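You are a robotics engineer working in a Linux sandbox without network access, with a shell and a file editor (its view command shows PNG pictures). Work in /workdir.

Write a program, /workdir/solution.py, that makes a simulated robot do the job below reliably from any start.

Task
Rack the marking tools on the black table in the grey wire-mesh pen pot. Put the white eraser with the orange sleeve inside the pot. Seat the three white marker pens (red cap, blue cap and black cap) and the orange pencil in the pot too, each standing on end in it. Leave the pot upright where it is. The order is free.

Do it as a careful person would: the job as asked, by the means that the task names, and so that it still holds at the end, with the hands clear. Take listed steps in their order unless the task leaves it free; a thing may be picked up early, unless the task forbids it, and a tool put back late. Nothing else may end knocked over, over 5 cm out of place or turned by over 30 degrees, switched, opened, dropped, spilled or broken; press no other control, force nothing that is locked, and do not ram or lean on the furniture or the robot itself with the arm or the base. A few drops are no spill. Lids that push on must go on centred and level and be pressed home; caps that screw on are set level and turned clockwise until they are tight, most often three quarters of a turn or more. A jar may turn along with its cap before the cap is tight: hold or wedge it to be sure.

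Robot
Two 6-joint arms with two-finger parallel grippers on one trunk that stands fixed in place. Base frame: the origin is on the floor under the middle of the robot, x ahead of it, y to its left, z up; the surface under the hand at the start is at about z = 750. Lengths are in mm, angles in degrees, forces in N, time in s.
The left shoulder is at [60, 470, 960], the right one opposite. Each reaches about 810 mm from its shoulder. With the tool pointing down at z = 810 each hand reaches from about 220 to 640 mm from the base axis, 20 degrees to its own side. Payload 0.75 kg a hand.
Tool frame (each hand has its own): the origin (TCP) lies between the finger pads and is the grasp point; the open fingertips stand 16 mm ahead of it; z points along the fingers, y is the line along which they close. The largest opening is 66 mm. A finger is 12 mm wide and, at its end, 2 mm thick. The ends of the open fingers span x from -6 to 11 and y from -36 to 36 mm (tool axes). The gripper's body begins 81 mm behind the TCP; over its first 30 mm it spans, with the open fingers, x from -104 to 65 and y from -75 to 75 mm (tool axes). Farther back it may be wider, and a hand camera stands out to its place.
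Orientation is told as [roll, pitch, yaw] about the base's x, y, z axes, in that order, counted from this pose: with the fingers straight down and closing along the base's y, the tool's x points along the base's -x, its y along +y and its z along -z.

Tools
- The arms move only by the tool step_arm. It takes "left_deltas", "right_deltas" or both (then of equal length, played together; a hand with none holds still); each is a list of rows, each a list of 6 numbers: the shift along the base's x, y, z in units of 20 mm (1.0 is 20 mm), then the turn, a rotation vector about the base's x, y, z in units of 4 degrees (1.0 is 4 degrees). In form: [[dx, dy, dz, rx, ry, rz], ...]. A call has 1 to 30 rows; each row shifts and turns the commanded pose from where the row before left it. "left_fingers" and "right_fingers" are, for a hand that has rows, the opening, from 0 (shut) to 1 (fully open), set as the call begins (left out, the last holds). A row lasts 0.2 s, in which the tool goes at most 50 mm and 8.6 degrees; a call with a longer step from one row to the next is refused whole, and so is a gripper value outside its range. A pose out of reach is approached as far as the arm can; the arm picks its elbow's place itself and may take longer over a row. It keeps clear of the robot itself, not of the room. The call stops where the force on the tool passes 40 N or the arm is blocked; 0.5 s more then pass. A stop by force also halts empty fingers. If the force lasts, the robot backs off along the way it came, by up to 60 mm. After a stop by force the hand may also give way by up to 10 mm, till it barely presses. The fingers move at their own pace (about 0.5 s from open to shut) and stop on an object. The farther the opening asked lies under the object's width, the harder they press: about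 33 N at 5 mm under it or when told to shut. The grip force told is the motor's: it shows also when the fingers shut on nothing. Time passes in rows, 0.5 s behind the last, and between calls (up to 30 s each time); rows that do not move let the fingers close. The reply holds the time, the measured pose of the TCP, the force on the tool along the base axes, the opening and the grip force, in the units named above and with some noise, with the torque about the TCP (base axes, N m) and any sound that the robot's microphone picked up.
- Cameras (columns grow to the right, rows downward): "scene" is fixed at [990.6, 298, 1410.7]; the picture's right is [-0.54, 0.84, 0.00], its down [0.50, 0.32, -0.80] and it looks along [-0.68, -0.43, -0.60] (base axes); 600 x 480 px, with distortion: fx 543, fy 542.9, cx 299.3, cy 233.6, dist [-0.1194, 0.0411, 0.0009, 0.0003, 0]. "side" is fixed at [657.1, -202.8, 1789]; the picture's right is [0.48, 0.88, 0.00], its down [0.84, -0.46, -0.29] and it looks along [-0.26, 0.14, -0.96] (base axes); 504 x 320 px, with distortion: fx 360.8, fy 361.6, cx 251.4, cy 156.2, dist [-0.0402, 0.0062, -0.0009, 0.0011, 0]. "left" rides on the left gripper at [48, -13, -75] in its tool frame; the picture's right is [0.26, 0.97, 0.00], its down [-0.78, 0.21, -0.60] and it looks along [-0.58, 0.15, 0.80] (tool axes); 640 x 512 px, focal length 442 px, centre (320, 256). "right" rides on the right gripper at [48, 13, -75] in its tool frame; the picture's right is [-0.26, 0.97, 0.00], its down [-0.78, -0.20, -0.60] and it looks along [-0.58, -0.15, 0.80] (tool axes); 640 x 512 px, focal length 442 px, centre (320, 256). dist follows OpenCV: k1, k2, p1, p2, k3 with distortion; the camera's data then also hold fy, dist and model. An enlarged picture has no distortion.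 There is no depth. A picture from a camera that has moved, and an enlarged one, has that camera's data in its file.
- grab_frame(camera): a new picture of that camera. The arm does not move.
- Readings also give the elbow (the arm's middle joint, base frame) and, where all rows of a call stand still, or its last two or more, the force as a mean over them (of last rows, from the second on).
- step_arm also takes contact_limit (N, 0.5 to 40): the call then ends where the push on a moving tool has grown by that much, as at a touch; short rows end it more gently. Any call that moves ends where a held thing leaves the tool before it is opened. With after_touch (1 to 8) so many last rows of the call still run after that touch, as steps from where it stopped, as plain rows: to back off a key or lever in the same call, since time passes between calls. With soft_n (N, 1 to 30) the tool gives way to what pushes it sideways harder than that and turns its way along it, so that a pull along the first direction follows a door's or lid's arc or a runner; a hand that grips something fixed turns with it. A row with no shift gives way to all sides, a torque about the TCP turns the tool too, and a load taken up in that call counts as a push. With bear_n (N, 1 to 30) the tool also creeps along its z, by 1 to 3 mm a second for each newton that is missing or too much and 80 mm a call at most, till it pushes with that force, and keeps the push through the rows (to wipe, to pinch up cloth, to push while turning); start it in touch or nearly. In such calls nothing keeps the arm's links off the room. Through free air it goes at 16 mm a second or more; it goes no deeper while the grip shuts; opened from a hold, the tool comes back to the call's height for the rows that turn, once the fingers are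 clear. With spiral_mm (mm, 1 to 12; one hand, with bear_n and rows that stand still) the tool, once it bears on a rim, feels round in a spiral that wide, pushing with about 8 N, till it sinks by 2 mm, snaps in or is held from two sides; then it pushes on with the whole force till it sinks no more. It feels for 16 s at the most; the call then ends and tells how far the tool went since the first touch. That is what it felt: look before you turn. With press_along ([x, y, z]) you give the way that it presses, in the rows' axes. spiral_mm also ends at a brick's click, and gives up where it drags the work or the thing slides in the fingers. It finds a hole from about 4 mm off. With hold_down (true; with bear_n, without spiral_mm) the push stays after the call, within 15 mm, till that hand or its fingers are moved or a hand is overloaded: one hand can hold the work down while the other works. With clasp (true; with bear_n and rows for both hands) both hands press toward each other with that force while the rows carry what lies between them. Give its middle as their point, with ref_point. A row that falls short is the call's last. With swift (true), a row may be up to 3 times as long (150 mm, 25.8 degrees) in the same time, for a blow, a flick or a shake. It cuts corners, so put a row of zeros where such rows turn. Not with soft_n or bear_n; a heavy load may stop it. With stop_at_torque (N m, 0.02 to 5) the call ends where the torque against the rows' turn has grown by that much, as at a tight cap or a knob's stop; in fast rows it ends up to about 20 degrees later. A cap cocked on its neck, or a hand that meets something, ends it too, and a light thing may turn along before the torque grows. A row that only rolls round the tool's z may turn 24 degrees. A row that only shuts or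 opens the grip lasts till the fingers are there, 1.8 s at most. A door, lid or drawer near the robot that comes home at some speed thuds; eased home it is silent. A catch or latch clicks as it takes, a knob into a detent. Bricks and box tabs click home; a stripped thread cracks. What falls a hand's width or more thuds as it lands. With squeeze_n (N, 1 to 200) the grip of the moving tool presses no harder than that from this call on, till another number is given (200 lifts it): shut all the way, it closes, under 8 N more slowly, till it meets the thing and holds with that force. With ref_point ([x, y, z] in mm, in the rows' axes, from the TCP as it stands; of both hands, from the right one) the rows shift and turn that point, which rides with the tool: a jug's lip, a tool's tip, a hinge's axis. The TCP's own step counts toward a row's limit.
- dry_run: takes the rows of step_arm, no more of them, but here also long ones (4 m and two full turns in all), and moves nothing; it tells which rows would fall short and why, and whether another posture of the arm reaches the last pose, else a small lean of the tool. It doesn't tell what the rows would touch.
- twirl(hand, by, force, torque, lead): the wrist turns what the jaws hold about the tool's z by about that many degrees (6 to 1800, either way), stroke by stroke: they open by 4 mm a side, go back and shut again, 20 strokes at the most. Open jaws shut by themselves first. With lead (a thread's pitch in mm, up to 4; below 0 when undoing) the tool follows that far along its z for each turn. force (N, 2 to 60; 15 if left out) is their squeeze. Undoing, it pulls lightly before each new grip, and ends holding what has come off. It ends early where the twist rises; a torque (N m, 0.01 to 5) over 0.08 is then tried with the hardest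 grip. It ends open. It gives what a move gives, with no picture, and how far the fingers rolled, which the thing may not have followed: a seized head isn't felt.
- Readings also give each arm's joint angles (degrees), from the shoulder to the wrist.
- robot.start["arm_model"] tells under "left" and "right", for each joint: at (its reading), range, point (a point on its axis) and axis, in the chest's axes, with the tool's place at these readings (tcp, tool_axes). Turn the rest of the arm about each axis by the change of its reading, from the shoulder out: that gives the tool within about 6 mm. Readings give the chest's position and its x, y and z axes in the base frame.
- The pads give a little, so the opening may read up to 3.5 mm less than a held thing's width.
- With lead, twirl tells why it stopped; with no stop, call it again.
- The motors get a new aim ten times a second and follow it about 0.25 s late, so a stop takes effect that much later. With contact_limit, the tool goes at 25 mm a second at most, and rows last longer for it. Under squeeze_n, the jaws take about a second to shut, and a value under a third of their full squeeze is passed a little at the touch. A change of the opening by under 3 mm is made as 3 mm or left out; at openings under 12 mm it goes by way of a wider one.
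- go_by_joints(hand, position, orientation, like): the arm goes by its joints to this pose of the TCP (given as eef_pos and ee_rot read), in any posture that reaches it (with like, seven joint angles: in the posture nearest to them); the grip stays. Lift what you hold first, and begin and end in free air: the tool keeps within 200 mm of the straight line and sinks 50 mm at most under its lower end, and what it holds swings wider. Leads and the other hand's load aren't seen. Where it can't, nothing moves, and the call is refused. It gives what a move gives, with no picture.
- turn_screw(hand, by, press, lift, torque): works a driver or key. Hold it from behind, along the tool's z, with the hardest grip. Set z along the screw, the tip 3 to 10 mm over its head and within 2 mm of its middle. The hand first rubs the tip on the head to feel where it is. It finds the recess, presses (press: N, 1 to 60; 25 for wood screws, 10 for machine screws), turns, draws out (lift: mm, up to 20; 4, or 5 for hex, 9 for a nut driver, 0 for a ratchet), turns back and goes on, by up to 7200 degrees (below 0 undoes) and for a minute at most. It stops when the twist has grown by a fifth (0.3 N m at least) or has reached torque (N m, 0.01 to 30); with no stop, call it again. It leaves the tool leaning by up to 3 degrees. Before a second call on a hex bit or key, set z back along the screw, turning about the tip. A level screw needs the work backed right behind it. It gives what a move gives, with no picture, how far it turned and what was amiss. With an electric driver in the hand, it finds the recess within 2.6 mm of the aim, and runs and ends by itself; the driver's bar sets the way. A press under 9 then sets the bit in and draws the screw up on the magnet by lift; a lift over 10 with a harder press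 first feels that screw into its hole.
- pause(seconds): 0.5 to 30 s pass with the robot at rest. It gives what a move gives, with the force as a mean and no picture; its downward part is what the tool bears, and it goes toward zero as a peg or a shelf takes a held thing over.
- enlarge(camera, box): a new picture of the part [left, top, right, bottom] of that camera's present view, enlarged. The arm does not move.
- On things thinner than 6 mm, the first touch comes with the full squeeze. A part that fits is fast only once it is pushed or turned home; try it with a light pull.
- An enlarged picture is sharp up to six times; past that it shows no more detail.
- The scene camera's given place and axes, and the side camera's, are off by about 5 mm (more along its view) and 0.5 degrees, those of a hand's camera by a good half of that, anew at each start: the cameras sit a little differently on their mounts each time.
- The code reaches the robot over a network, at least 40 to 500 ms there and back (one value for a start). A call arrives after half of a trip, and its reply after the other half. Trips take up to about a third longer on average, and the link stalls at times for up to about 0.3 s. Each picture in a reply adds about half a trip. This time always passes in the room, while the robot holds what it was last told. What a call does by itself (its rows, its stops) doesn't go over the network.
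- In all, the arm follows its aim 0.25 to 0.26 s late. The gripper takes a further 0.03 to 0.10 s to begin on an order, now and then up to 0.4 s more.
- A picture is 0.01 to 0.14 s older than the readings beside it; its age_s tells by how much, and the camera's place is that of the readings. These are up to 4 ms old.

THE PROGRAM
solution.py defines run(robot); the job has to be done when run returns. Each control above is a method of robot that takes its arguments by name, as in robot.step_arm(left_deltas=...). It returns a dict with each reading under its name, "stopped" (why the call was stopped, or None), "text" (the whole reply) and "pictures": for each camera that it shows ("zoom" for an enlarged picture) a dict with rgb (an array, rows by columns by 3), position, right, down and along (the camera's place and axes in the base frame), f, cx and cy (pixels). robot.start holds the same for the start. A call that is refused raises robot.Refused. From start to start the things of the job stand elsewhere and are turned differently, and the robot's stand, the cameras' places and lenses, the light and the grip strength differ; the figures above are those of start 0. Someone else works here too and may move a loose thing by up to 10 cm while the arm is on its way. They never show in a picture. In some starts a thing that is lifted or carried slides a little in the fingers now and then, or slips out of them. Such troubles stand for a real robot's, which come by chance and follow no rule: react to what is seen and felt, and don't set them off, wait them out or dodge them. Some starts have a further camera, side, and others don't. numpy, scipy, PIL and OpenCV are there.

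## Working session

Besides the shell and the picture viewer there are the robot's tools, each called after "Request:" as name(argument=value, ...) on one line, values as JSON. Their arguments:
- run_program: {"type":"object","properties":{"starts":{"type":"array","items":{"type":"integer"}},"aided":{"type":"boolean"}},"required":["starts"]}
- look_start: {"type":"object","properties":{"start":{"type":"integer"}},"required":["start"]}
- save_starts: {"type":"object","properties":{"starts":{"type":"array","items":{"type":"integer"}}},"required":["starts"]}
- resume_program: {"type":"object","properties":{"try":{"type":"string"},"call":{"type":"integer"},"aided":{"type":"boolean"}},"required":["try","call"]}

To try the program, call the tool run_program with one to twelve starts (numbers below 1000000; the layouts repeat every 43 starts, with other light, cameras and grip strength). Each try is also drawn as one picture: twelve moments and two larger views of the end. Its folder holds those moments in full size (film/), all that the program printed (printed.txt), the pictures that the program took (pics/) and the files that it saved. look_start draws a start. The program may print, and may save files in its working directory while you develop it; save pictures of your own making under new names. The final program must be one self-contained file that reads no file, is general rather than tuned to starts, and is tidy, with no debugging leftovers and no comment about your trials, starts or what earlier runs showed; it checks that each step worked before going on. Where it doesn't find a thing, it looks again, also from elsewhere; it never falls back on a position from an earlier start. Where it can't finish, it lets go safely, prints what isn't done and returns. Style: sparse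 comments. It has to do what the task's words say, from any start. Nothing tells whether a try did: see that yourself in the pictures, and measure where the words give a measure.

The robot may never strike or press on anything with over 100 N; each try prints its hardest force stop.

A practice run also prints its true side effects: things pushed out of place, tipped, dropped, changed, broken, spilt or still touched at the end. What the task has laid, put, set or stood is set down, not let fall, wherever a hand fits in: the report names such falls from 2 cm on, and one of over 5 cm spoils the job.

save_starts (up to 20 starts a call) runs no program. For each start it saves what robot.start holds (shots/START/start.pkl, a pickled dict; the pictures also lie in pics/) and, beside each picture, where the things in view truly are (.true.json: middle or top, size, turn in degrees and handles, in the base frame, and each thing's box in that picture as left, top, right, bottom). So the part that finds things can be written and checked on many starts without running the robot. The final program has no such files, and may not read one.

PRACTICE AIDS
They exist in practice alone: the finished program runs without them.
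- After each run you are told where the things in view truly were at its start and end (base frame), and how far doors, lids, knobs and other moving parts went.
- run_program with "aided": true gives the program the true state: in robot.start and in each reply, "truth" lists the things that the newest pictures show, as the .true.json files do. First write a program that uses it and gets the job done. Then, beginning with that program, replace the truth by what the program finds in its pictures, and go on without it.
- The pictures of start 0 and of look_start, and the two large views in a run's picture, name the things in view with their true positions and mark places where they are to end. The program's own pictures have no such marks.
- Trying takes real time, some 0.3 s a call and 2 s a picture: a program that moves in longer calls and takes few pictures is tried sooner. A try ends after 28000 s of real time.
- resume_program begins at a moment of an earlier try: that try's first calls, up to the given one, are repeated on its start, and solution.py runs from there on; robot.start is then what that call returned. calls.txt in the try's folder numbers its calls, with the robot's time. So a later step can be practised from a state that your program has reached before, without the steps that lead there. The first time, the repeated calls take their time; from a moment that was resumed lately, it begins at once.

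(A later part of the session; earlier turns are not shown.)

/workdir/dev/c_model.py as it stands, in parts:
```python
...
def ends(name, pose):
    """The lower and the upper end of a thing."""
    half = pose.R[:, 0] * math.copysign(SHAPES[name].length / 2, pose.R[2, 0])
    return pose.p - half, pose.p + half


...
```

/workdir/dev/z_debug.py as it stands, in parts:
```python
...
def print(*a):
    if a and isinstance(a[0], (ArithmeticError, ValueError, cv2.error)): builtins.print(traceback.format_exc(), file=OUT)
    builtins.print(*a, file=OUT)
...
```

Request:
run_program(starts=[42,669742,571627,199254,545806,22339,53783,77876,702903,895468,59871,508790])

```text
start 42: the program ran to its end; ended at 647 s after 284 calls; force stops 0; side effects: none; picture: runs/045_start42/film.png
truly, at the start (base frame, mm): eraser middle [531.0, -317.0, 756.0], turned -117.0 degrees; pen pot middle [450.0, -112.0, 799.0], turned -90.0 degrees; marker pen middle [502.0, 173.0, 759.0], turned -14.0 degrees; marker pen middle [384.0, 82.0, 759.0], turned 40.0 degrees; marker pen middle [438.0, -198.0, 759.0], turned 14.0 degrees; orange pencil middle [269.0, -168.0, 753.0], turned 148.0 degrees; white tailor's chalk middle [300.0, -312.0, 753.0], turned -90.0 degrees
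truly, at the end (base frame, mm): eraser middle [454.0, -112.0, 785.0], turned -61.0 degrees; pen pot middle [450.0, -112.0, 799.0], turned -90.0 degrees; marker pen middle [456.0, -89.0, 821.0], turned -102.0 degrees; marker pen middle [459.0, -129.0, 821.0], turned -2.0 degrees; marker pen middle [433.0, -101.0, 821.0], turned -4.0 degrees; orange pencil middle [449.0, -136.0, 816.0], turned 111.0 degrees; white tailor's chalk middle [300.0, -312.0, 753.0], turned -90.0 degrees
the eraser isn't where it was

start 669742: the program ran to its end; ended at 747 s after 328 calls; force stops 0; side effects: none; picture: runs/045_start669742/film.png
truly, at the start (base frame, mm): eraser middle [578.0, 66.0, 756.0], turned -106.0 degrees; pen pot middle [630.0, 172.0, 799.0], turned -138.0 degrees; marker pen middle [531.0, 308.0, 759.0], turned -150.0 degrees; marker pen middle [383.0, 338.0, 759.0], turned 51.0 degrees; marker pen middle [365.0, -163.0, 759.0], turned -68.0 degrees; orange pencil middle [363.0, 10.0, 753.0], turned 174.0 degrees; white tailor's chalk middle [350.0, -67.0, 753.0], turned -90.0 degrees
truly, at the end (base frame, mm): eraser middle [644.0, 162.0, 785.0], turned -102.0 degrees; pen pot middle [630.0, 172.0, 799.0], turned -137.0 degrees; marker pen middle [647.0, 183.0, 821.0], turned -61.0 degrees; marker pen middle [622.0, 151.0, 821.0], turned -48.0 degrees; marker pen middle [612.0, 177.0, 821.0], turned -76.0 degrees; orange pencil middle [629.0, 197.0, 817.0], turned 85.0 degrees
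the right arm stopped: stopped in row 6 (right hand): the held thing left the tool; the commanded pose is now the measured one
the eraser isn't where it was

start 571627: the program ran to its end; ended at 644 s after 329 calls; force stops 0; side effects: none; picture: runs/045_start571627/film.png
truly, at the start (base frame, mm): eraser middle [504.0, -201.0, 756.0], turned 49.0 degrees; pen pot middle [484.0, 72.0, 799.0], turned -63.0 degrees; marker pen middle [602.0, 208.0, 759.0], turned 113.0 degrees; marker pen middle [406.0, 292.0, 759.0], turned 141.0 degrees; marker pen middle [428.0, -249.0, 759.0], turned -98.0 degrees; orange pencil middle [296.0, -51.0, 753.0], turned 172.0 degrees; white tailor's chalk middle [300.0, -166.0, 753.0], turned -90.0 degrees
truly, at the end (base frame, mm): eraser middle [506.0, 69.0, 785.0], turned -33.0 degrees; pen pot middle [487.0, 71.0, 799.0], turned -63.0 degrees; marker pen middle [493.0, 52.0, 821.0], turned -70.0 degrees; marker pen middle [494.0, 90.0, 821.0], turned -86.0 degrees; marker pen middle [465.0, 74.0, 821.0], turned 29.0 degrees; orange pencil middle [472.0, 53.0, 816.0], turned 56.0 degrees

start 199254: the program ran to its end; ended at 747 s after 356 calls; force stops 0; side effects: none; picture: runs/045_start199254/film.png
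truly, at the start (base frame, mm): eraser middle [611.0, 56.0, 756.0], turned -162.0 degrees; pen pot middle [600.0, 144.0, 799.0], turned 179.0 degrees; marker pen middle [608.0, 308.0, 759.0], turned -87.0 degrees; marker pen middle [437.0, 196.0, 759.0], turned 121.0 degrees; marker pen middle [498.0, -102.0, 759.0], turned -4.0 degrees; orange pencil middle [315.0, 208.0, 753.0], turned -12.0 degrees; white tailor's chalk middle [350.0, -31.0, 753.0], turned -90.0 degrees
truly, at the end (base frame, mm): eraser middle [617.0, 139.0, 785.0], turned -159.0 degrees; pen pot middle [601.0, 144.0, 799.0], turned 179.0 degrees; marker pen middle [604.0, 124.0, 821.0], turned -64.0 degrees; marker pen middle [607.0, 163.0, 821.0], turned -58.0 degrees; marker pen middle [585.0, 154.0, 821.0], turned 4.0 degrees; orange pencil middle [577.0, 138.0, 817.0], turned -176.0 degrees
the black marker isn't where it was

start 545806: the program ran to its end; ended at 776 s after 410 calls; force stops 1, the hardest at 40 N; side effects: none; picture: runs/045_start545806/film.png
truly, at the start (base frame, mm): eraser middle [383.0, 111.0, 756.0], turned -161.0 degrees; pen pot middle [532.0, 161.0, 799.0], turned 104.0 degrees; marker pen middle [414.0, 331.0, 759.0], turned -91.0 degrees; marker pen middle [281.0, 327.0, 759.0], turned -84.0 degrees; marker pen middle [403.0, -124.0, 759.0], turned -112.0 degrees; orange pencil middle [373.0, 196.0, 753.0], turned -143.0 degrees; white tailor's chalk middle [250.0, -39.0, 753.0], turned -90.0 degrees; small card sheet middle [657.0, -205.0, 750.0], its own corners [[525.0, -80.0, 750.0], [584.0, -371.0, 750.0], [790.0, -329.0, 751.0], [730.0, -38.0, 750.0]], 100% lying open
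truly, at the end (base frame, mm): eraser middle [535.0, 159.0, 785.0], turned -39.0 degrees; pen pot middle [532.0, 161.0, 799.0], turned 104.0 degrees; marker pen middle [544.0, 178.0, 821.0], turned -95.0 degrees; marker pen middle [525.0, 139.0, 821.0], turned 3.0 degrees; marker pen middle [512.0, 170.0, 821.0], turned 2.0 degrees; orange pencil middle [507.0, 149.0, 817.0], turned 37.0 degrees; narrow cloth offcut middle [615.0, -379.0, 751.0], its own corners [[544.0, -325.0, 751.0], [599.0, -428.0, 752.0], [682.0, -399.0, 750.0], [684.0, -345.0, 762.0]], 100% lying open
the left arm stopped: stopped in row 7 (left hand): the held thing left the tool; the commanded pose is now the measured one

start 22339: the program ran to its end; ended at 746 s after 327 calls; force stops 0; side effects: none; picture: runs/045_start22339/film.png
truly, at the start (base frame, mm): eraser middle [537.0, -218.0, 756.0], turned 128.0 degrees; pen pot middle [455.0, 41.0, 799.0], turned -165.0 degrees; marker pen middle [589.0, 213.0, 759.0], turned -51.0 degrees; marker pen middle [295.0, 225.0, 759.0], turned 7.0 degrees; marker pen middle [421.0, -145.0, 759.0], turned -123.0 degrees; orange pencil middle [291.0, -14.0, 753.0], turned 55.0 degrees
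truly, at the end (base frame, mm): eraser middle [466.0, 57.0, 785.0], turned -128.0 degrees; pen pot middle [455.0, 41.0, 799.0], turned -165.0 degrees; marker pen middle [472.0, 28.0, 821.0], turned -14.0 degrees; marker pen middle [451.0, 19.0, 821.0], turned -169.0 degrees; marker pen middle [443.0, 52.0, 821.0], turned 11.0 degrees; orange pencil middle [431.0, 31.0, 817.0], turned -153.0 degrees
the blue marker isn't where it was

start 53783: the program ran to its end; ended at 606 s after 341 calls; force stops 0; side effects: none; picture: runs/045_start53783/film.png
truly, at the start (base frame, mm): eraser middle [620.0, 56.0, 756.0], turned 154.0 degrees; pen pot middle [492.0, 193.0, 799.0], turned 83.0 degrees; marker pen middle [630.0, 355.0, 759.0], turned 74.0 degrees; marker pen middle [408.0, 388.0, 759.0], turned -11.0 degrees; marker pen middle [383.0, -83.0, 759.0], turned -116.0 degrees; orange pencil middle [304.0, 198.0, 753.0], turned -117.0 degrees; narrow tape roll middle [727.0, -677.0, 754.0], turned -152.0 degrees
truly, at the end (base frame, mm): eraser middle [501.0, 183.0, 785.0], turned 104.0 degrees; pen pot middle [493.0, 193.0, 799.0], turned 83.0 degrees; marker pen middle [512.0, 206.0, 821.0], turned 175.0 degrees; marker pen middle [482.0, 179.0, 821.0], turned -5.0 degrees; marker pen middle [477.0, 204.0, 821.0], turned -67.0 degrees; orange pencil middle [496.0, 220.0, 817.0], turned -92.0 degrees
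the red marker isn't where it was

start 77876: the program ran to its end; ended at 691 s after 371 calls; force stops 0; side effects: none; picture: runs/045_start77876/film.png
truly, at the start (base frame, mm): eraser middle [532.0, 120.0, 756.0], turned -24.0 degrees; pen pot middle [569.0, 245.0, 799.0], turned -97.0 degrees; marker pen middle [452.0, 356.0, 759.0], turned -86.0 degrees; marker pen middle [243.0, 350.0, 759.0], turned 81.0 degrees; marker pen middle [434.0, 87.0, 759.0], turned -85.0 degrees; orange pencil middle [350.0, 197.0, 753.0], turned -41.0 degrees; narrow cloth offcut middle [665.0, -329.0, 751.0], its own corners [[595.0, -275.0, 751.0], [649.0, -378.0, 752.0], [732.0, -349.0, 750.0], [734.0, -295.0, 762.0]], 100% lying open; curl of ravelled yarn middle [702.0, -303.0, 755.0], its own corners [[703.0, -291.0, 753.0], [689.0, -304.0, 751.0], [698.0, -314.0, 755.0], [720.0, -305.0, 760.0]], 100% lying open
truly, at the end (base frame, mm): eraser middle [578.0, 251.0, 785.0], turned 96.0 degrees; pen pot middle [569.0, 245.0, 799.0], turned -97.0 degrees; marker pen middle [581.0, 228.0, 821.0], turned -80.0 degrees; marker pen middle [556.0, 225.0, 821.0], turned -25.0 degrees; marker pen middle [554.0, 255.0, 821.0], turned -77.0 degrees; orange pencil middle [565.0, 272.0, 817.0], turned -93.0 degrees
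the left arm stopped: stopped in row 7 (left hand): the held thing left the tool; the commanded pose is now the measured one

start 702903: the program ran to its end; ended at 632 s after 356 calls; force stops 0; side effects: none; picture: runs/045_start702903/film.png
truly, at the start (base frame, mm): eraser middle [482.0, -11.0, 756.0], turned -5.0 degrees; pen pot middle [573.0, 90.0, 799.0], turned -107.0 degrees; marker pen middle [540.0, 286.0, 759.0], turned -56.0 degrees; marker pen middle [276.0, 299.0, 759.0], turned -137.0 degrees; marker pen middle [351.0, -230.0, 759.0], turned 24.0 degrees; orange pencil middle [373.0, 79.0, 753.0], turned -40.0 degrees; white tailor's chalk middle [300.0, -109.0, 753.0], turned -90.0 degrees
truly, at the end (base frame, mm): eraser middle [591.0, 74.0, 785.0], turned 110.0 degrees; pen pot middle [573.0, 90.0, 799.0], turned -106.0 degrees; marker pen middle [594.0, 97.0, 821.0], turned -82.0 degrees; marker pen middle [566.0, 70.0, 821.0], turned -9.0 degrees; marker pen middle [556.0, 94.0, 821.0], turned -102.0 degrees; orange pencil middle [573.0, 114.0, 816.0], turned -88.0 degrees

start 895468: the program ran to its end; ended at 656 s after 327 calls; force stops 0; side effects: none; picture: runs/045_start895468/film.png
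truly, at the start (base frame, mm): eraser middle [496.0, 127.0, 756.0], turned 130.0 degrees; pen pot middle [472.0, 215.0, 799.0], turned -179.0 degrees; marker pen middle [429.0, 341.0, 759.0], turned 84.0 degrees; marker pen middle [328.0, 287.0, 759.0], turned 36.0 degrees; marker pen middle [265.0, -106.0, 759.0], turned 43.0 degrees; orange pencil middle [263.0, 151.0, 753.0], turned 138.0 degrees; white tailor's chalk middle [250.0, -26.0, 753.0], turned -90.0 degrees
truly, at the end (base frame, mm): eraser middle [476.0, 220.0, 785.0], turned 36.0 degrees; pen pot middle [472.0, 215.0, 799.0], turned -179.0 degrees; marker pen middle [492.0, 206.0, 821.0], turned -116.0 degrees; marker pen middle [470.0, 194.0, 821.0], turned 3.0 degrees; marker pen middle [459.0, 231.0, 821.0], turned -117.0 degrees; orange pencil middle [448.0, 206.0, 817.0], turned 21.0 degrees; narrow cloth offcut middle [615.0, -329.0, 751.0], its own corners [[544.0, -275.0, 751.0], [599.0, -378.0, 752.0], [682.0, -349.0, 750.0], [684.0, -295.0, 762.0]], 100% lying open

start 59871: the program ran to its end; ended at 661 s after 363 calls; force stops 0; side effects: none; picture: runs/045_start59871/film.png
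truly, at the start (base frame, mm): eraser middle [503.0, -232.0, 756.0], turned 2.0 degrees; pen pot middle [493.0, 43.0, 799.0], turned -88.0 degrees; marker pen middle [594.0, 123.0, 759.0], turned 13.0 degrees; marker pen middle [325.0, 87.0, 759.0], turned 5.0 degrees; marker pen middle [462.0, -130.0, 759.0], turned -63.0 degrees; orange pencil middle [235.0, -177.0, 753.0], turned -87.0 degrees; white tailor's chalk middle [300.0, -269.0, 753.0], turned -90.0 degrees
truly, at the end (base frame, mm): eraser middle [510.0, 59.0, 785.0], turned 136.0 degrees; pen pot middle [493.0, 43.0, 799.0], turned -88.0 degrees; marker pen middle [509.0, 31.0, 821.0], turned -23.0 degrees; marker pen middle [486.0, 23.0, 821.0], turned 4.0 degrees; marker pen middle [485.0, 63.0, 821.0], turned 19.0 degrees; orange pencil middle [467.0, 43.0, 817.0], turned -5.0 degrees; white tailor's chalk middle [300.0, -269.0, 753.0], turned -90.0 degrees

start 508790: the program ran to its end; ended at 738 s after 332 calls; force stops 0; side effects: none; picture: runs/045_start508790/film.png
truly, at the start (base frame, mm): eraser middle [420.0, -127.0, 756.0], turned -152.0 degrees; pen pot middle [500.0, 35.0, 799.0], turned -54.0 degrees; marker pen middle [601.0, 77.0, 759.0], turned 72.0 degrees; marker pen middle [441.0, 196.0, 759.0], turned -124.0 degrees; marker pen middle [417.0, -251.0, 759.0], turned 135.0 degrees; orange pencil middle [387.0, 31.0, 753.0], turned -130.0 degrees; white tailor's chalk middle [350.0, -146.0, 753.0], turned -90.0 degrees
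truly, at the end (base frame, mm): eraser middle [517.0, 47.0, 785.0], turned -14.0 degrees; pen pot middle [500.0, 35.0, 799.0], turned -54.0 degrees; marker pen middle [520.0, 24.0, 821.0], turned -11.0 degrees; marker pen middle [500.0, 17.0, 821.0], turned -6.0 degrees; marker pen middle [494.0, 55.0, 821.0], turned 20.0 degrees; orange pencil middle [478.0, 22.0, 818.0], turned -145.0 degrees
```

View /workdir/runs/045_start42/film.png

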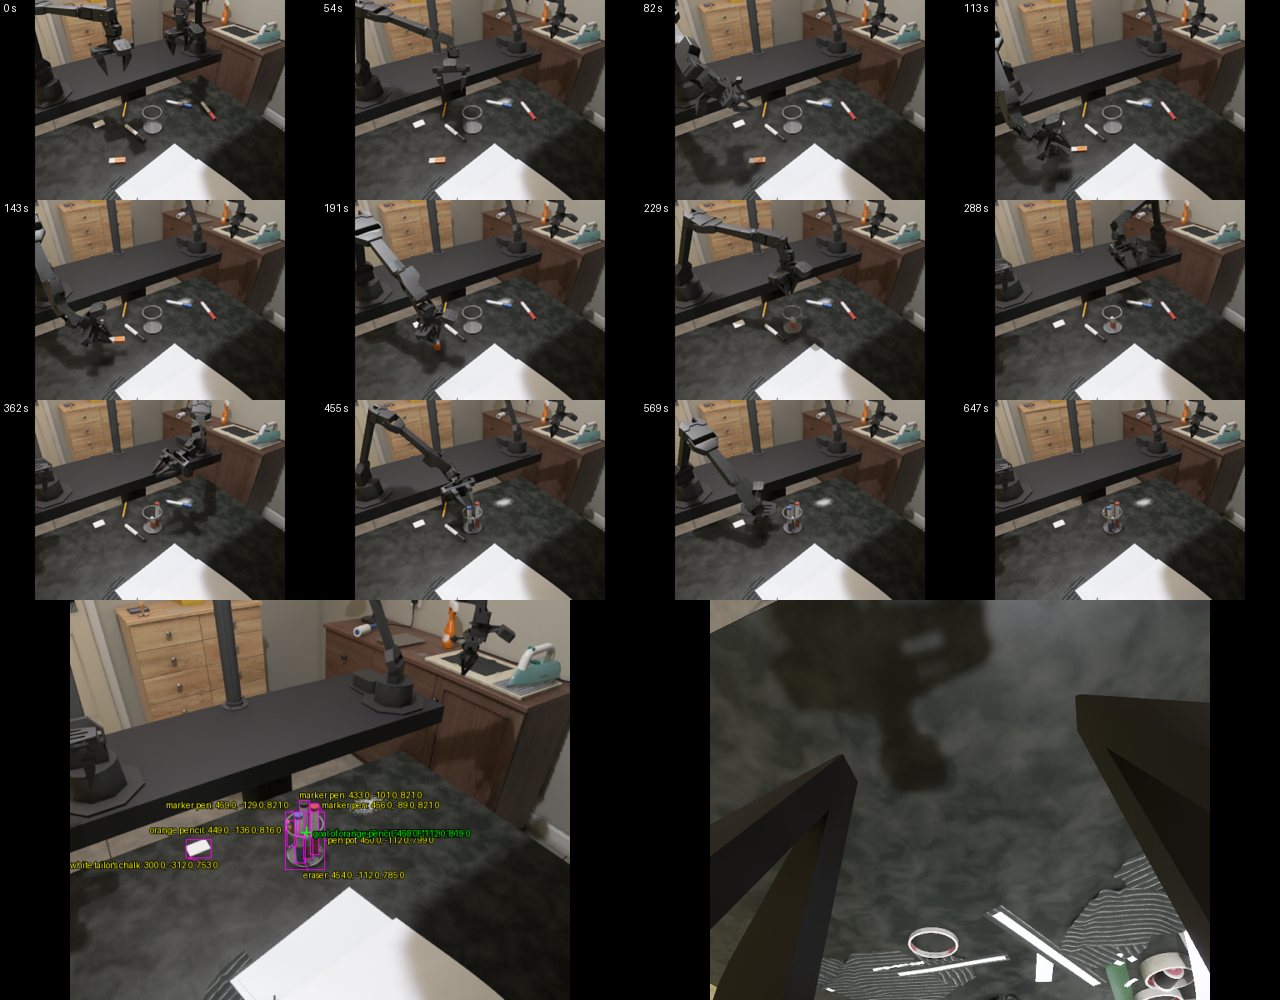

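```bash
cd /workdir; ls runs/045_start42/film runs/045_start42/pics | head -30; ls runs/045_start42/pics | tail -12; tail -5 runs/045_start42/calls.txt | cut -c1-200
```

```text
runs/045_start42/film:
00_0s.png
01_54s.png
02_82s.png
03_113s.png
04_143s.png
05_191s.png
06_229s.png
07_288s.png
08_362s.png
09_455s.png
10_569s.png
11_647s.png

runs/045_start42/pics:
000_left.json
000_left.png
000_right.json
000_right.png
000_scene.json
000_scene.png
000_side.json
000_side.png
003_scene.json
003_scene.png
004_side.json
004_side.png
007_right.json
007_right.png
010_right.json
310_zoom.json
310_zoom.png
311_zoom.json
311_zoom.png
320_right.json
320_right.png
321_zoom.json
321_zoom.png
322_zoom.json
322_zoom.png
324_scene.json
324_scene.png
280 635.7 s grab_frame
281 636.3 s enlarge
282 637.0 s enlarge
283 645.8 s step_arm
284 646.2 s grab_frame
```

```bash
cd /workdir; cat > dev/t96.py <<'EOF'
import glob,sys,os,json
import numpy as np, cv2
tiles=[]
for d in sorted(glob.glob(f'/workdir/runs/{sys.argv[1]}_*')):
    z=sorted(glob.glob(d+'/pics/*_zoom.png'), key=lambda p:int(os.path.basename(p).split('_')[0]))[-2]
    im=cv2.imread(z); im=cv2.resize(im,(320,320),interpolation=cv2.INTER_AREA)
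    im=(255*(im/255)**0.75).astype(np.uint8)
    cv2.putText(im,d.split('start')[-1],(5,20),0,0.6,(0,255,255),2); tiles.append(im)
while len(tiles)%4: tiles.append(tiles[0]*0)
cv2.imwrite('/tmp/ends.png',np.vstack([np.hstack(tiles[i:i+4]) for i in range(0,len(tiles),4)]))
EOF
python3 dev/t96.py 045
```

```text
(no output)
```

View /tmp/ends.png

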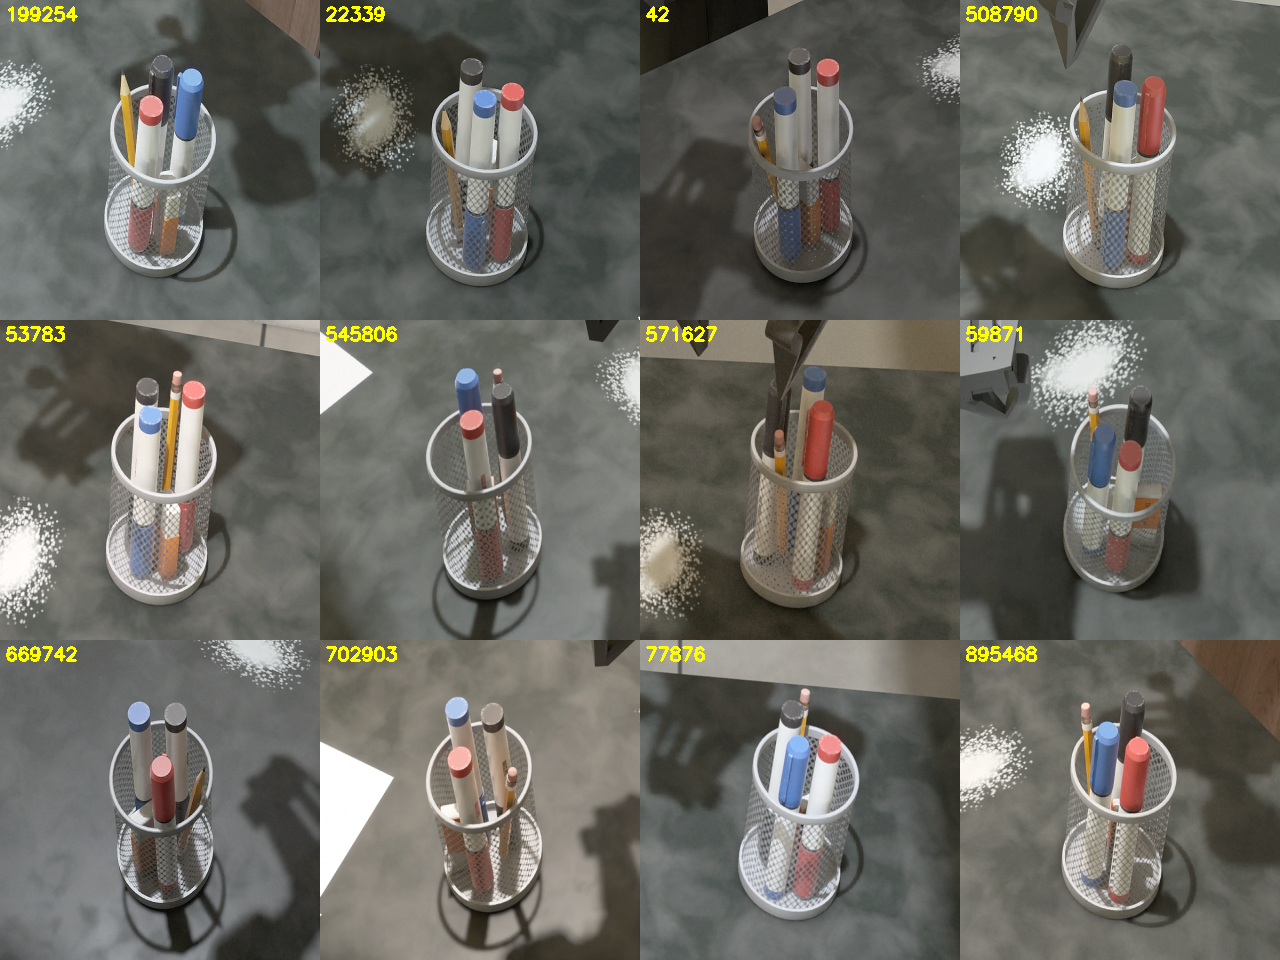

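Request:
run_program(starts=[688394,501611,589734,815316,5320,91937,682655,210620,41934,15843,342328,128527])

```text
start 688394: the program ran to its end; ended at 731 s after 348 calls; force stops 0; side effects: none; picture: runs/046_start688394/film.png
truly, at the start (base frame, mm): eraser middle [383.0, 111.0, 756.0], turned -161.0 degrees; pen pot middle [532.0, 161.0, 799.0], turned 104.0 degrees; marker pen middle [414.0, 331.0, 759.0], turned -91.0 degrees; marker pen middle [281.0, 327.0, 759.0], turned -84.0 degrees; marker pen middle [403.0, -124.0, 759.0], turned -112.0 degrees; orange pencil middle [373.0, 196.0, 753.0], turned -143.0 degrees; white tailor's chalk middle [250.0, -39.0, 753.0], turned -90.0 degrees
truly, at the end (base frame, mm): eraser middle [536.0, 158.0, 785.0], turned -53.0 degrees; pen pot middle [532.0, 161.0, 799.0], turned 105.0 degrees; marker pen middle [548.0, 178.0, 821.0], turned -93.0 degrees; marker pen middle [524.0, 140.0, 821.0], turned -19.0 degrees; marker pen middle [519.0, 179.0, 821.0], turned 4.0 degrees; orange pencil middle [505.0, 164.0, 818.0], turned 176.0 degrees; narrow cloth offcut middle [615.0, -379.0, 751.0], its own corners [[544.0, -325.0, 751.0], [599.0, -428.0, 752.0], [682.0, -399.0, 750.0], [684.0, -345.0, 762.0]], 100% lying open

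start 501611: the program ran to its end; ended at 545 s after 274 calls; force stops 0; side effects: none; picture: runs/046_start501611/film.png
truly, at the start (base frame, mm): eraser middle [367.0, -205.0, 756.0], turned 175.0 degrees; pen pot middle [450.0, -61.0, 799.0], turned -90.0 degrees; marker pen middle [563.0, 156.0, 759.0], turned -137.0 degrees; marker pen middle [395.0, 78.0, 759.0], turned -133.0 degrees; marker pen middle [457.0, -268.0, 759.0], turned -166.0 degrees; orange pencil middle [301.0, -63.0, 753.0], turned 88.0 degrees; white tailor's chalk middle [300.0, -261.0, 753.0], turned -90.0 degrees; narrow cloth offcut middle [665.0, -279.0, 751.0], its own corners [[595.0, -225.0, 751.0], [649.0, -328.0, 752.0], [732.0, -299.0, 750.0], [734.0, -245.0, 762.0]], 100% lying open; curl of ravelled yarn middle [702.0, -253.0, 755.0], its own corners [[703.0, -241.0, 753.0], [689.0, -254.0, 751.0], [698.0, -264.0, 755.0], [720.0, -255.0, 760.0]], 100% lying open; frayed cloth sliver middle [709.0, -232.0, 756.0], its own corners [[696.0, -219.0, 751.0], [716.0, -250.0, 762.0], [718.0, -244.0, 761.0], [705.0, -221.0, 753.0]], 100% lying open; small card sheet middle [707.0, -105.0, 750.0], its own corners [[575.0, 20.0, 750.0], [634.0, -271.0, 750.0], [840.0, -229.0, 751.0], [780.0, 62.0, 750.0]], 100% lying open; large cloth offcut middle [765.0, -327.0, 754.0], its own corners [[719.0, -245.0, 761.0], [680.0, -350.0, 753.0], [833.0, -436.0, 752.0], [842.0, -290.0, 751.0]], 100% lying open
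truly, at the end (base frame, mm): eraser middle [454.0, -57.0, 785.0], turned 110.0 degrees; pen pot middle [450.0, -62.0, 799.0], turned -90.0 degrees; marker pen middle [469.0, -68.0, 821.0], turned -86.0 degrees; marker pen middle [439.0, -43.0, 821.0], turned -95.0 degrees; marker pen middle [442.0, -81.0, 821.0], turned 0.0 degrees; orange pencil middle [423.0, -61.0, 817.0], turned 13.0 degrees; white tailor's chalk middle [300.0, -261.0, 753.0], turned -90.0 degrees

start 589734: the program ran to its end; ended at 658 s after 337 calls; force stops 0; side effects: none; picture: runs/046_start589734/film.png
truly, at the start (base frame, mm): eraser middle [404.0, -126.0, 756.0], turned 73.0 degrees; pen pot middle [502.0, 63.0, 799.0], turned -79.0 degrees; marker pen middle [435.0, 219.0, 759.0], turned -93.0 degrees; marker pen middle [317.0, 233.0, 759.0], turned -129.0 degrees; marker pen middle [331.0, -243.0, 759.0], turned 131.0 degrees; orange pencil middle [294.0, 49.0, 753.0], turned 67.0 degrees; white tailor's chalk middle [250.0, -143.0, 753.0], turned -90.0 degrees; small card sheet middle [657.0, -205.0, 750.0], its own corners [[525.0, -80.0, 750.0], [584.0, -371.0, 750.0], [790.0, -329.0, 751.0], [730.0, -38.0, 750.0]], 100% lying open
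truly, at the end (base frame, mm): eraser middle [515.0, 50.0, 785.0], turned 134.0 degrees; pen pot middle [502.0, 63.0, 799.0], turned -79.0 degrees; marker pen middle [524.0, 71.0, 821.0], turned -23.0 degrees; marker pen middle [493.0, 47.0, 821.0], turned -24.0 degrees; marker pen middle [494.0, 68.0, 821.0], turned 79.0 degrees; orange pencil middle [512.0, 88.0, 817.0], turned 74.0 degrees

start 815316: the program ran to its end; ended at 745 s after 354 calls; force stops 0; side effects: none; picture: runs/046_start815316/film.png
truly, at the start (base frame, mm): eraser middle [496.0, 127.0, 756.0], turned 130.0 degrees; pen pot middle [472.0, 215.0, 799.0], turned -179.0 degrees; marker pen middle [429.0, 341.0, 759.0], turned 84.0 degrees; marker pen middle [328.0, 287.0, 759.0], turned 36.0 degrees; marker pen middle [265.0, -106.0, 759.0], turned 43.0 degrees; orange pencil middle [263.0, 151.0, 753.0], turned 138.0 degrees; white tailor's chalk middle [250.0, -26.0, 753.0], turned -90.0 degrees
truly, at the end (base frame, mm): eraser middle [480.0, 207.0, 785.0], turned 32.0 degrees; pen pot middle [472.0, 215.0, 799.0], turned -179.0 degrees; marker pen middle [490.0, 228.0, 821.0], turned -116.0 degrees; marker pen middle [464.0, 191.0, 821.0], turned 1.0 degrees; marker pen middle [449.0, 221.0, 821.0], turned -108.0 degrees; orange pencil middle [463.0, 239.0, 817.0], turned -72.0 degrees; narrow cloth offcut middle [615.0, -329.0, 751.0], its own corners [[544.0, -275.0, 751.0], [599.0, -378.0, 752.0], [682.0, -349.0, 750.0], [684.0, -295.0, 762.0]], 100% lying open
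the eraser isn't where it was

start 5320: the program ran to its end; ended at 620 s after 293 calls; force stops 0; side effects: none; picture: runs/046_start5320/film.png
truly, at the start (base frame, mm): eraser middle [559.0, -206.0, 756.0], turned 93.0 degrees; pen pot middle [500.0, 35.0, 799.0], turned -90.0 degrees; marker pen middle [644.0, 121.0, 759.0], turned 144.0 degrees; marker pen middle [373.0, 197.0, 759.0], turned -76.0 degrees; marker pen middle [423.0, -70.0, 759.0], turned 86.0 degrees; orange pencil middle [359.0, 36.0, 753.0], turned 108.0 degrees; white tailor's chalk middle [350.0, -165.0, 753.0], turned -90.0 degrees
truly, at the end (base frame, mm): eraser middle [509.0, 54.0, 785.0], turned 123.0 degrees; pen pot middle [497.0, 36.0, 799.0], turned -90.0 degrees; marker pen middle [516.0, 28.0, 821.0], turned -88.0 degrees; marker pen middle [492.0, 15.0, 821.0], turned -1.0 degrees; marker pen middle [480.0, 50.0, 821.0], turned 9.0 degrees; orange pencil middle [473.0, 27.0, 817.0], turned 30.0 degrees; white tailor's chalk middle [350.0, -165.0, 753.0], turned -90.0 degrees
the eraser isn't where it was

start 91937: the program ran to its end; ended at 636 s after 361 calls; force stops 0; side effects: none; picture: runs/046_start91937/film.png
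truly, at the start (base frame, mm): eraser middle [532.0, 120.0, 756.0], turned -24.0 degrees; pen pot middle [569.0, 245.0, 799.0], turned -97.0 degrees; marker pen middle [452.0, 356.0, 759.0], turned -86.0 degrees; marker pen middle [243.0, 350.0, 759.0], turned 81.0 degrees; marker pen middle [434.0, 87.0, 759.0], turned -85.0 degrees; orange pencil middle [350.0, 197.0, 753.0], turned -41.0 degrees; narrow cloth offcut middle [665.0, -329.0, 751.0], its own corners [[595.0, -275.0, 751.0], [649.0, -378.0, 752.0], [732.0, -349.0, 750.0], [734.0, -295.0, 762.0]], 100% lying open
truly, at the end (base frame, mm): eraser middle [573.0, 233.0, 785.0], turned 109.0 degrees; pen pot middle [568.0, 244.0, 799.0], turned -97.0 degrees; marker pen middle [590.0, 251.0, 821.0], turned -97.0 degrees; marker pen middle [566.0, 267.0, 821.0], turned -56.0 degrees; marker pen middle [548.0, 243.0, 821.0], turned -5.0 degrees; orange pencil middle [551.0, 265.0, 818.0], turned 119.0 degrees

start 682655: the program ran to its end; ended at 693 s after 379 calls; force stops 0; side effects: none; picture: runs/046_start682655/film.png
truly, at the start (base frame, mm): eraser middle [458.0, -294.0, 756.0], turned -111.0 degrees; pen pot middle [450.0, -110.0, 799.0], turned -90.0 degrees; marker pen middle [471.0, 175.0, 759.0], turned 115.0 degrees; marker pen middle [288.0, 100.0, 759.0], turned 139.0 degrees; marker pen middle [365.0, -373.0, 759.0], turned 0.0 degrees; orange pencil middle [316.0, -83.0, 753.0], turned -166.0 degrees; white tailor's chalk middle [300.0, -310.0, 753.0], turned -90.0 degrees; narrow cloth offcut middle [665.0, -329.0, 751.0], its own corners [[595.0, -275.0, 751.0], [649.0, -378.0, 752.0], [732.0, -349.0, 750.0], [734.0, -295.0, 762.0]],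 100% lying open; curl of ravelled yarn middle [702.0, -303.0, 755.0], its own corners [[703.0, -291.0, 753.0], [689.0, -304.0, 751.0], [698.0, -314.0, 755.0], [720.0, -305.0, 760.0]], 100% lying open
truly, at the end (base frame, mm): eraser middle [457.0, -102.0, 785.0], turned -72.0 degrees; pen pot middle [450.0, -110.0, 799.0], turned -90.0 degrees; marker pen middle [465.0, -121.0, 821.0], turned -25.0 degrees; marker pen middle [436.0, -93.0, 821.0], turned 103.0 degrees; marker pen middle [442.0, -130.0, 821.0], turned 2.0 degrees; orange pencil middle [424.0, -107.0, 817.0], turned -10.0 degrees; white tailor's chalk middle [300.0, -310.0, 753.0], turned -90.0 degrees
the right arm stopped: stopped in row 14 (right hand): the held thing left the tool; the commanded pose is now the measured one

start 210620: the program ran to its end; ended at 899 s after 467 calls; force stops 0; side effects: none; picture: runs/046_start210620/film.png
truly, at the start (base frame, mm): eraser middle [470.0, 104.0, 756.0], turned 4.0 degrees; pen pot middle [462.0, 193.0, 799.0], turned -156.0 degrees; marker pen middle [611.0, 249.0, 759.0], turned 117.0 degrees; marker pen middle [274.0, 339.0, 759.0], turned 150.0 degrees; marker pen middle [419.0, -138.0, 759.0], turned 47.0 degrees; orange pencil middle [311.0, 251.0, 753.0], turned 163.0 degrees; white tailor's chalk middle [300.0, -29.0, 753.0], turned -90.0 degrees
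truly, at the end (base frame, mm): eraser middle [476.0, 204.0, 785.0], turned 65.0 degrees; pen pot middle [464.0, 195.0, 799.0], turned -158.0 degrees; marker pen middle [482.0, 183.0, 821.0], turned -103.0 degrees; marker pen middle [462.0, 178.0, 821.0], turned -58.0 degrees; marker pen middle [451.0, 206.0, 821.0], turned -117.0 degrees; orange pencil middle [440.0, 187.0, 816.0], turned 14.0 degrees
the blue marker isn't where it was
the left arm stopped: stopped in row 3 (left hand): the held thing left the tool; the commanded pose is now the measured one
the left arm stopped: stopped in row 6 (left hand): the held thing left the tool; the commanded pose is now the measured one
the left arm stopped: stopped in row 6 (left hand): the held thing left the tool; the commanded pose is now the measured one

start 41934: the program ran to its end; ended at 667 s after 384 calls; force stops 0; side effects: none; picture: runs/046_start41934/film.png
truly, at the start (base frame, mm): eraser middle [578.0, 165.0, 756.0], turned 173.0 degrees; pen pot middle [499.0, 266.0, 799.0], turned -106.0 degrees; marker pen middle [602.0, 403.0, 759.0], turned 166.0 degrees; marker pen middle [390.0, 366.0, 759.0], turned -98.0 degrees; marker pen middle [365.0, -73.0, 759.0], turned 105.0 degrees; orange pencil middle [268.0, 62.0, 753.0], turned 41.0 degrees; white tailor's chalk middle [300.0, -12.0, 753.0], turned -90.0 degrees
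truly, at the end (base frame, mm): eraser middle [509.0, 275.0, 785.0], turned -74.0 degrees; pen pot middle [499.0, 266.0, 799.0], turned -106.0 degrees; marker pen middle [513.0, 253.0, 821.0], turned -117.0 degrees; marker pen middle [493.0, 248.0, 821.0], turned 10.0 degrees; marker pen middle [489.0, 284.0, 821.0], turned -96.0 degrees; orange pencil middle [474.0, 267.0, 817.0], turned -179.0 degrees
the left arm stopped: stopped in row 8 (left hand): the held thing left the tool; the commanded pose is now the measured one
the left arm stopped: stopped in row 6 (left hand): the held thing left the tool; the commanded pose is now the measured one

start 15843: the program ran to its end; ended at 534 s after 277 calls; force stops 0; side effects: none; picture: runs/046_start15843/film.png
truly, at the start (base frame, mm): eraser middle [537.0, -352.0, 756.0], turned 154.0 degrees; pen pot middle [500.0, -124.0, 799.0], turned -90.0 degrees; marker pen middle [587.0, 99.0, 759.0], turned 98.0 degrees; marker pen middle [423.0, -25.0, 759.0], turned -12.0 degrees; marker pen middle [421.0, -214.0, 759.0], turned -84.0 degrees; orange pencil middle [328.0, -264.0, 753.0], turned 163.0 degrees; white tailor's chalk middle [350.0, -324.0, 753.0], turned -90.0 degrees
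truly, at the end (base frame, mm): eraser middle [503.0, -119.0, 785.0], turned -75.0 degrees; pen pot middle [500.0, -124.0, 799.0], turned -90.0 degrees; marker pen middle [521.0, -133.0, 821.0], turned -26.0 degrees; marker pen middle [485.0, -113.0, 821.0], turned -37.0 degrees; marker pen middle [487.0, -141.0, 821.0], turned 94.0 degrees; orange pencil middle [508.0, -149.0, 817.0], turned 119.0 degrees; white tailor's chalk middle [350.0, -324.0, 753.0], turned -90.0 degrees

start 342328: the program ran to its end; ended at 562 s after 310 calls; force stops 0; side effects: none; picture: runs/046_start342328/film.png
truly, at the start (base frame, mm): eraser middle [385.0, -333.0, 756.0], turned 95.0 degrees; pen pot middle [450.0, -180.0, 799.0], turned -90.0 degrees; marker pen middle [601.0, 50.0, 759.0], turned 59.0 degrees; marker pen middle [422.0, 70.0, 759.0], turned 167.0 degrees; marker pen middle [270.0, -428.0, 759.0], turned -90.0 degrees; orange pencil middle [325.0, -83.0, 753.0], turned 94.0 degrees; white tailor's chalk middle [300.0, -380.0, 753.0], turned -90.0 degrees
truly, at the end (base frame, mm): eraser middle [454.0, -188.0, 785.0], turned 120.0 degrees; pen pot middle [449.0, -181.0, 799.0], turned -90.0 degrees; marker pen middle [468.0, -173.0, 821.0], turned -3.0 degrees; marker pen middle [450.0, -163.0, 821.0], turned -11.0 degrees; marker pen middle [428.0, -179.0, 821.0], turned 19.0 degrees; orange pencil middle [437.0, -206.0, 818.0], turned -93.0 degrees; white tailor's chalk middle [300.0, -380.0, 753.0], turned -90.0 degrees

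start 128527: the program ran to its end; ended at 550 s after 297 calls; force stops 0; side effects: none; picture: runs/046_start128527/film.png
truly, at the start (base frame, mm): eraser middle [585.0, -126.0, 756.0], turned 102.0 degrees; pen pot middle [500.0, -124.0, 799.0], turned -90.0 degrees; marker pen middle [499.0, 140.0, 759.0], turned -84.0 degrees; marker pen middle [400.0, -8.0, 759.0], turned 166.0 degrees; marker pen middle [492.0, -416.0, 759.0], turned 19.0 degrees; orange pencil middle [360.0, -92.0, 753.0], turned 20.0 degrees; white tailor's chalk middle [350.0, -324.0, 753.0], turned -90.0 degrees
truly, at the end (base frame, mm): eraser middle [508.0, -120.0, 785.0], turned 103.0 degrees; pen pot middle [500.0, -124.0, 799.0], turned -90.0 degrees; marker pen middle [501.0, -99.0, 821.0], turned -77.0 degrees; marker pen middle [507.0, -143.0, 821.0], turned 76.0 degrees; marker pen middle [484.0, -128.0, 821.0], turned -35.0 degrees; orange pencil middle [477.0, -112.0, 816.0], turned -2.0 degrees; white tailor's chalk middle [350.0, -324.0, 753.0], turned -90.0 degrees
```

```bash
cd /workdir; python3 dev/t96.py 046; cat runs/046_start210620/printed.txt; grep -n -iE "left the|stop" runs/046_start210620/calls.txt runs/046_start41934/calls.txt | head; head -5 runs/046_start210620/calls.txt; ls runs/046_start210620/film runs/046_start41934/film
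```

```text
the blue marker isn't where it was
the left arm stopped: stopped in row 3 (left hand): the held thing left the tool; the commanded pose is now the measured one
the left arm stopped: stopped in row 6 (left hand): the held thing left the tool; the commanded pose is now the measured one
the left arm stopped: stopped in row 6 (left hand): the held thing left the tool; the commanded pose is now the measured one
1 1.6 s go_by_joints
2 4.2 s go_by_joints
3 4.4 s grab_frame
4 4.7 s grab_frame
5 38.3 s step_arm
runs/046_start210620/film:
00_0s.png
01_52s.png
02_104s.png
03_133s.png
04_167s.png
05_219s.png
06_309s.png
07_390s.png
08_488s.png
09_603s.png
10_811s.png
11_899s.png

runs/046_start41934/film:
00_0s.png
01_50s.png
02_86s.png
03_109s.png
04_139s.png
05_188s.png
06_249s.png
07_304s.png
08_376s.png
09_472s.png
10_580s.png
11_667s.png
```

View /tmp/ends.png

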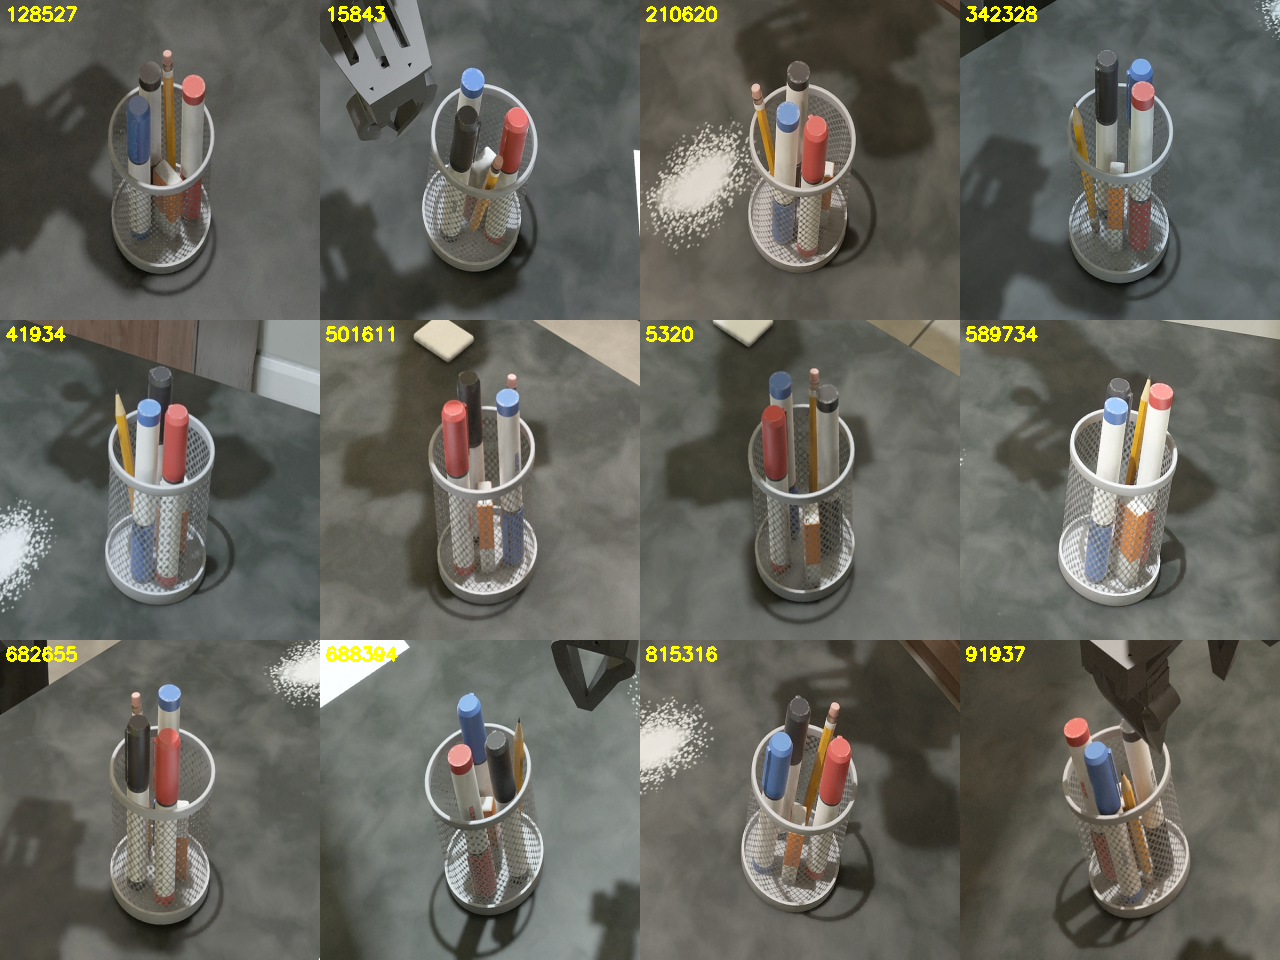

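View /workdir/runs/046_start210620/film.png

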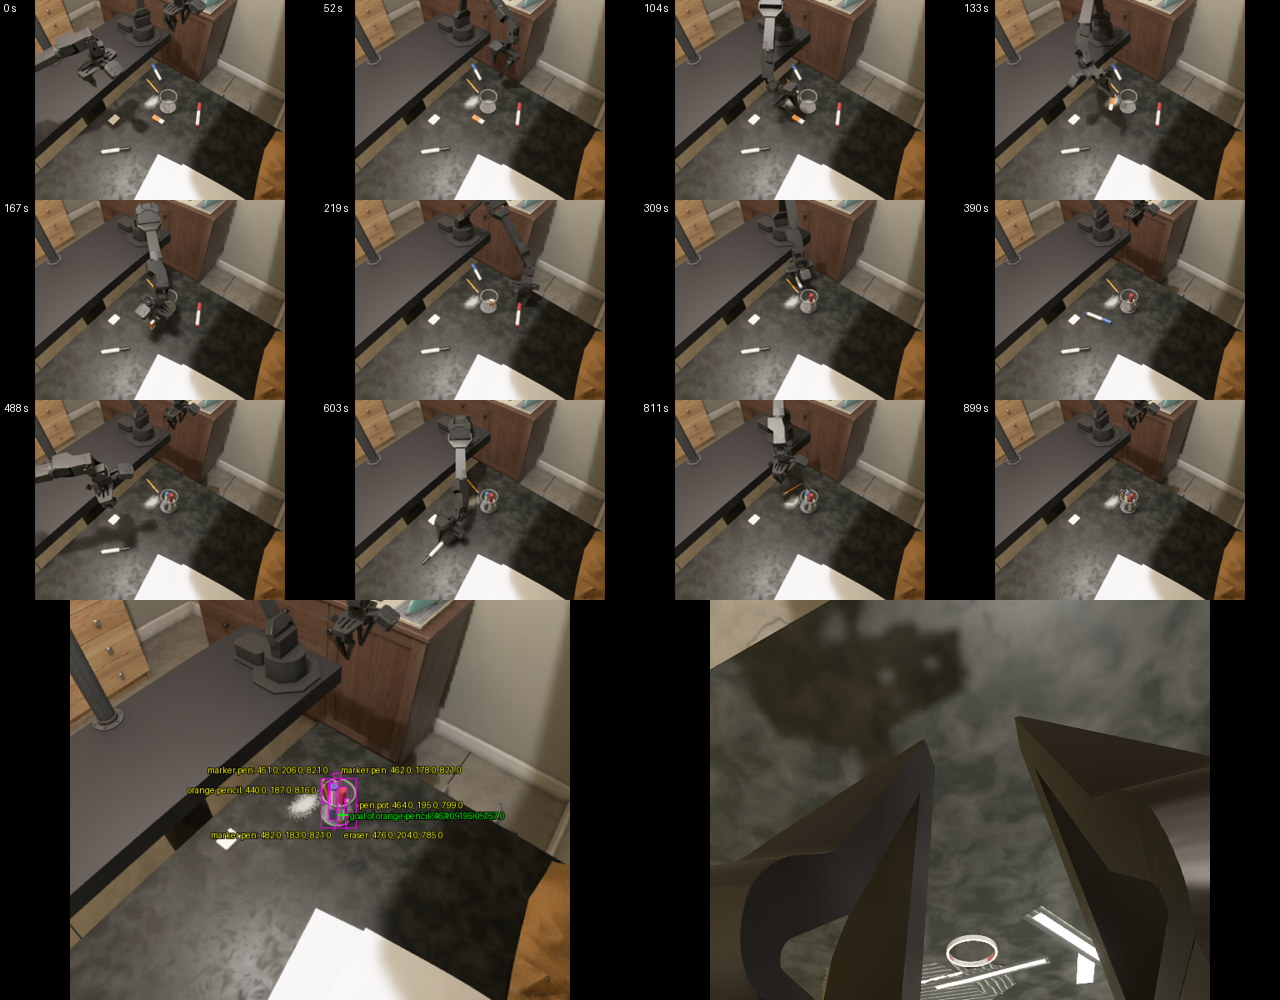

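```bash
cd /workdir; cp solution.py dev/old/v29/solution_final.py; python3 - <<'EOF'
import glob,random
used={int(d.split('start')[-1]) for d in glob.glob('runs/*_start*')}
fin={int(d.split('start')[-1])%43 for d in glob.glob('runs/04[56]_start*')}
rest=[k for k in range(43) if k not in fin]; print(len(rest),rest)
random.seed(77); out=[]
for k in rest:
    while True:
        n=43*random.randrange(100,23000)+k
        if n not in used: out.append(n); break
while len(out)%12:
    n=random.randrange(1000,999999)
    if n not in used: out.append(n)
for i in range(0,len(out),12): print(out[i:i+12])
EOF
```

```text
22 [1, 2, 4, 8, 10, 11, 12, 13, 18, 20, 21, 23, 24, 26, 27, 29, 34, 37, 38, 39, 40, 41]
[360384, 463499, 282299, 343148, 276414, 166421, 416166, 675328, 790401, 865696, 339377, 209261]
[787569, 892921, 935836, 709701, 7731, 398776, 44285, 704809, 247634, 273779, 192757, 348591]
```

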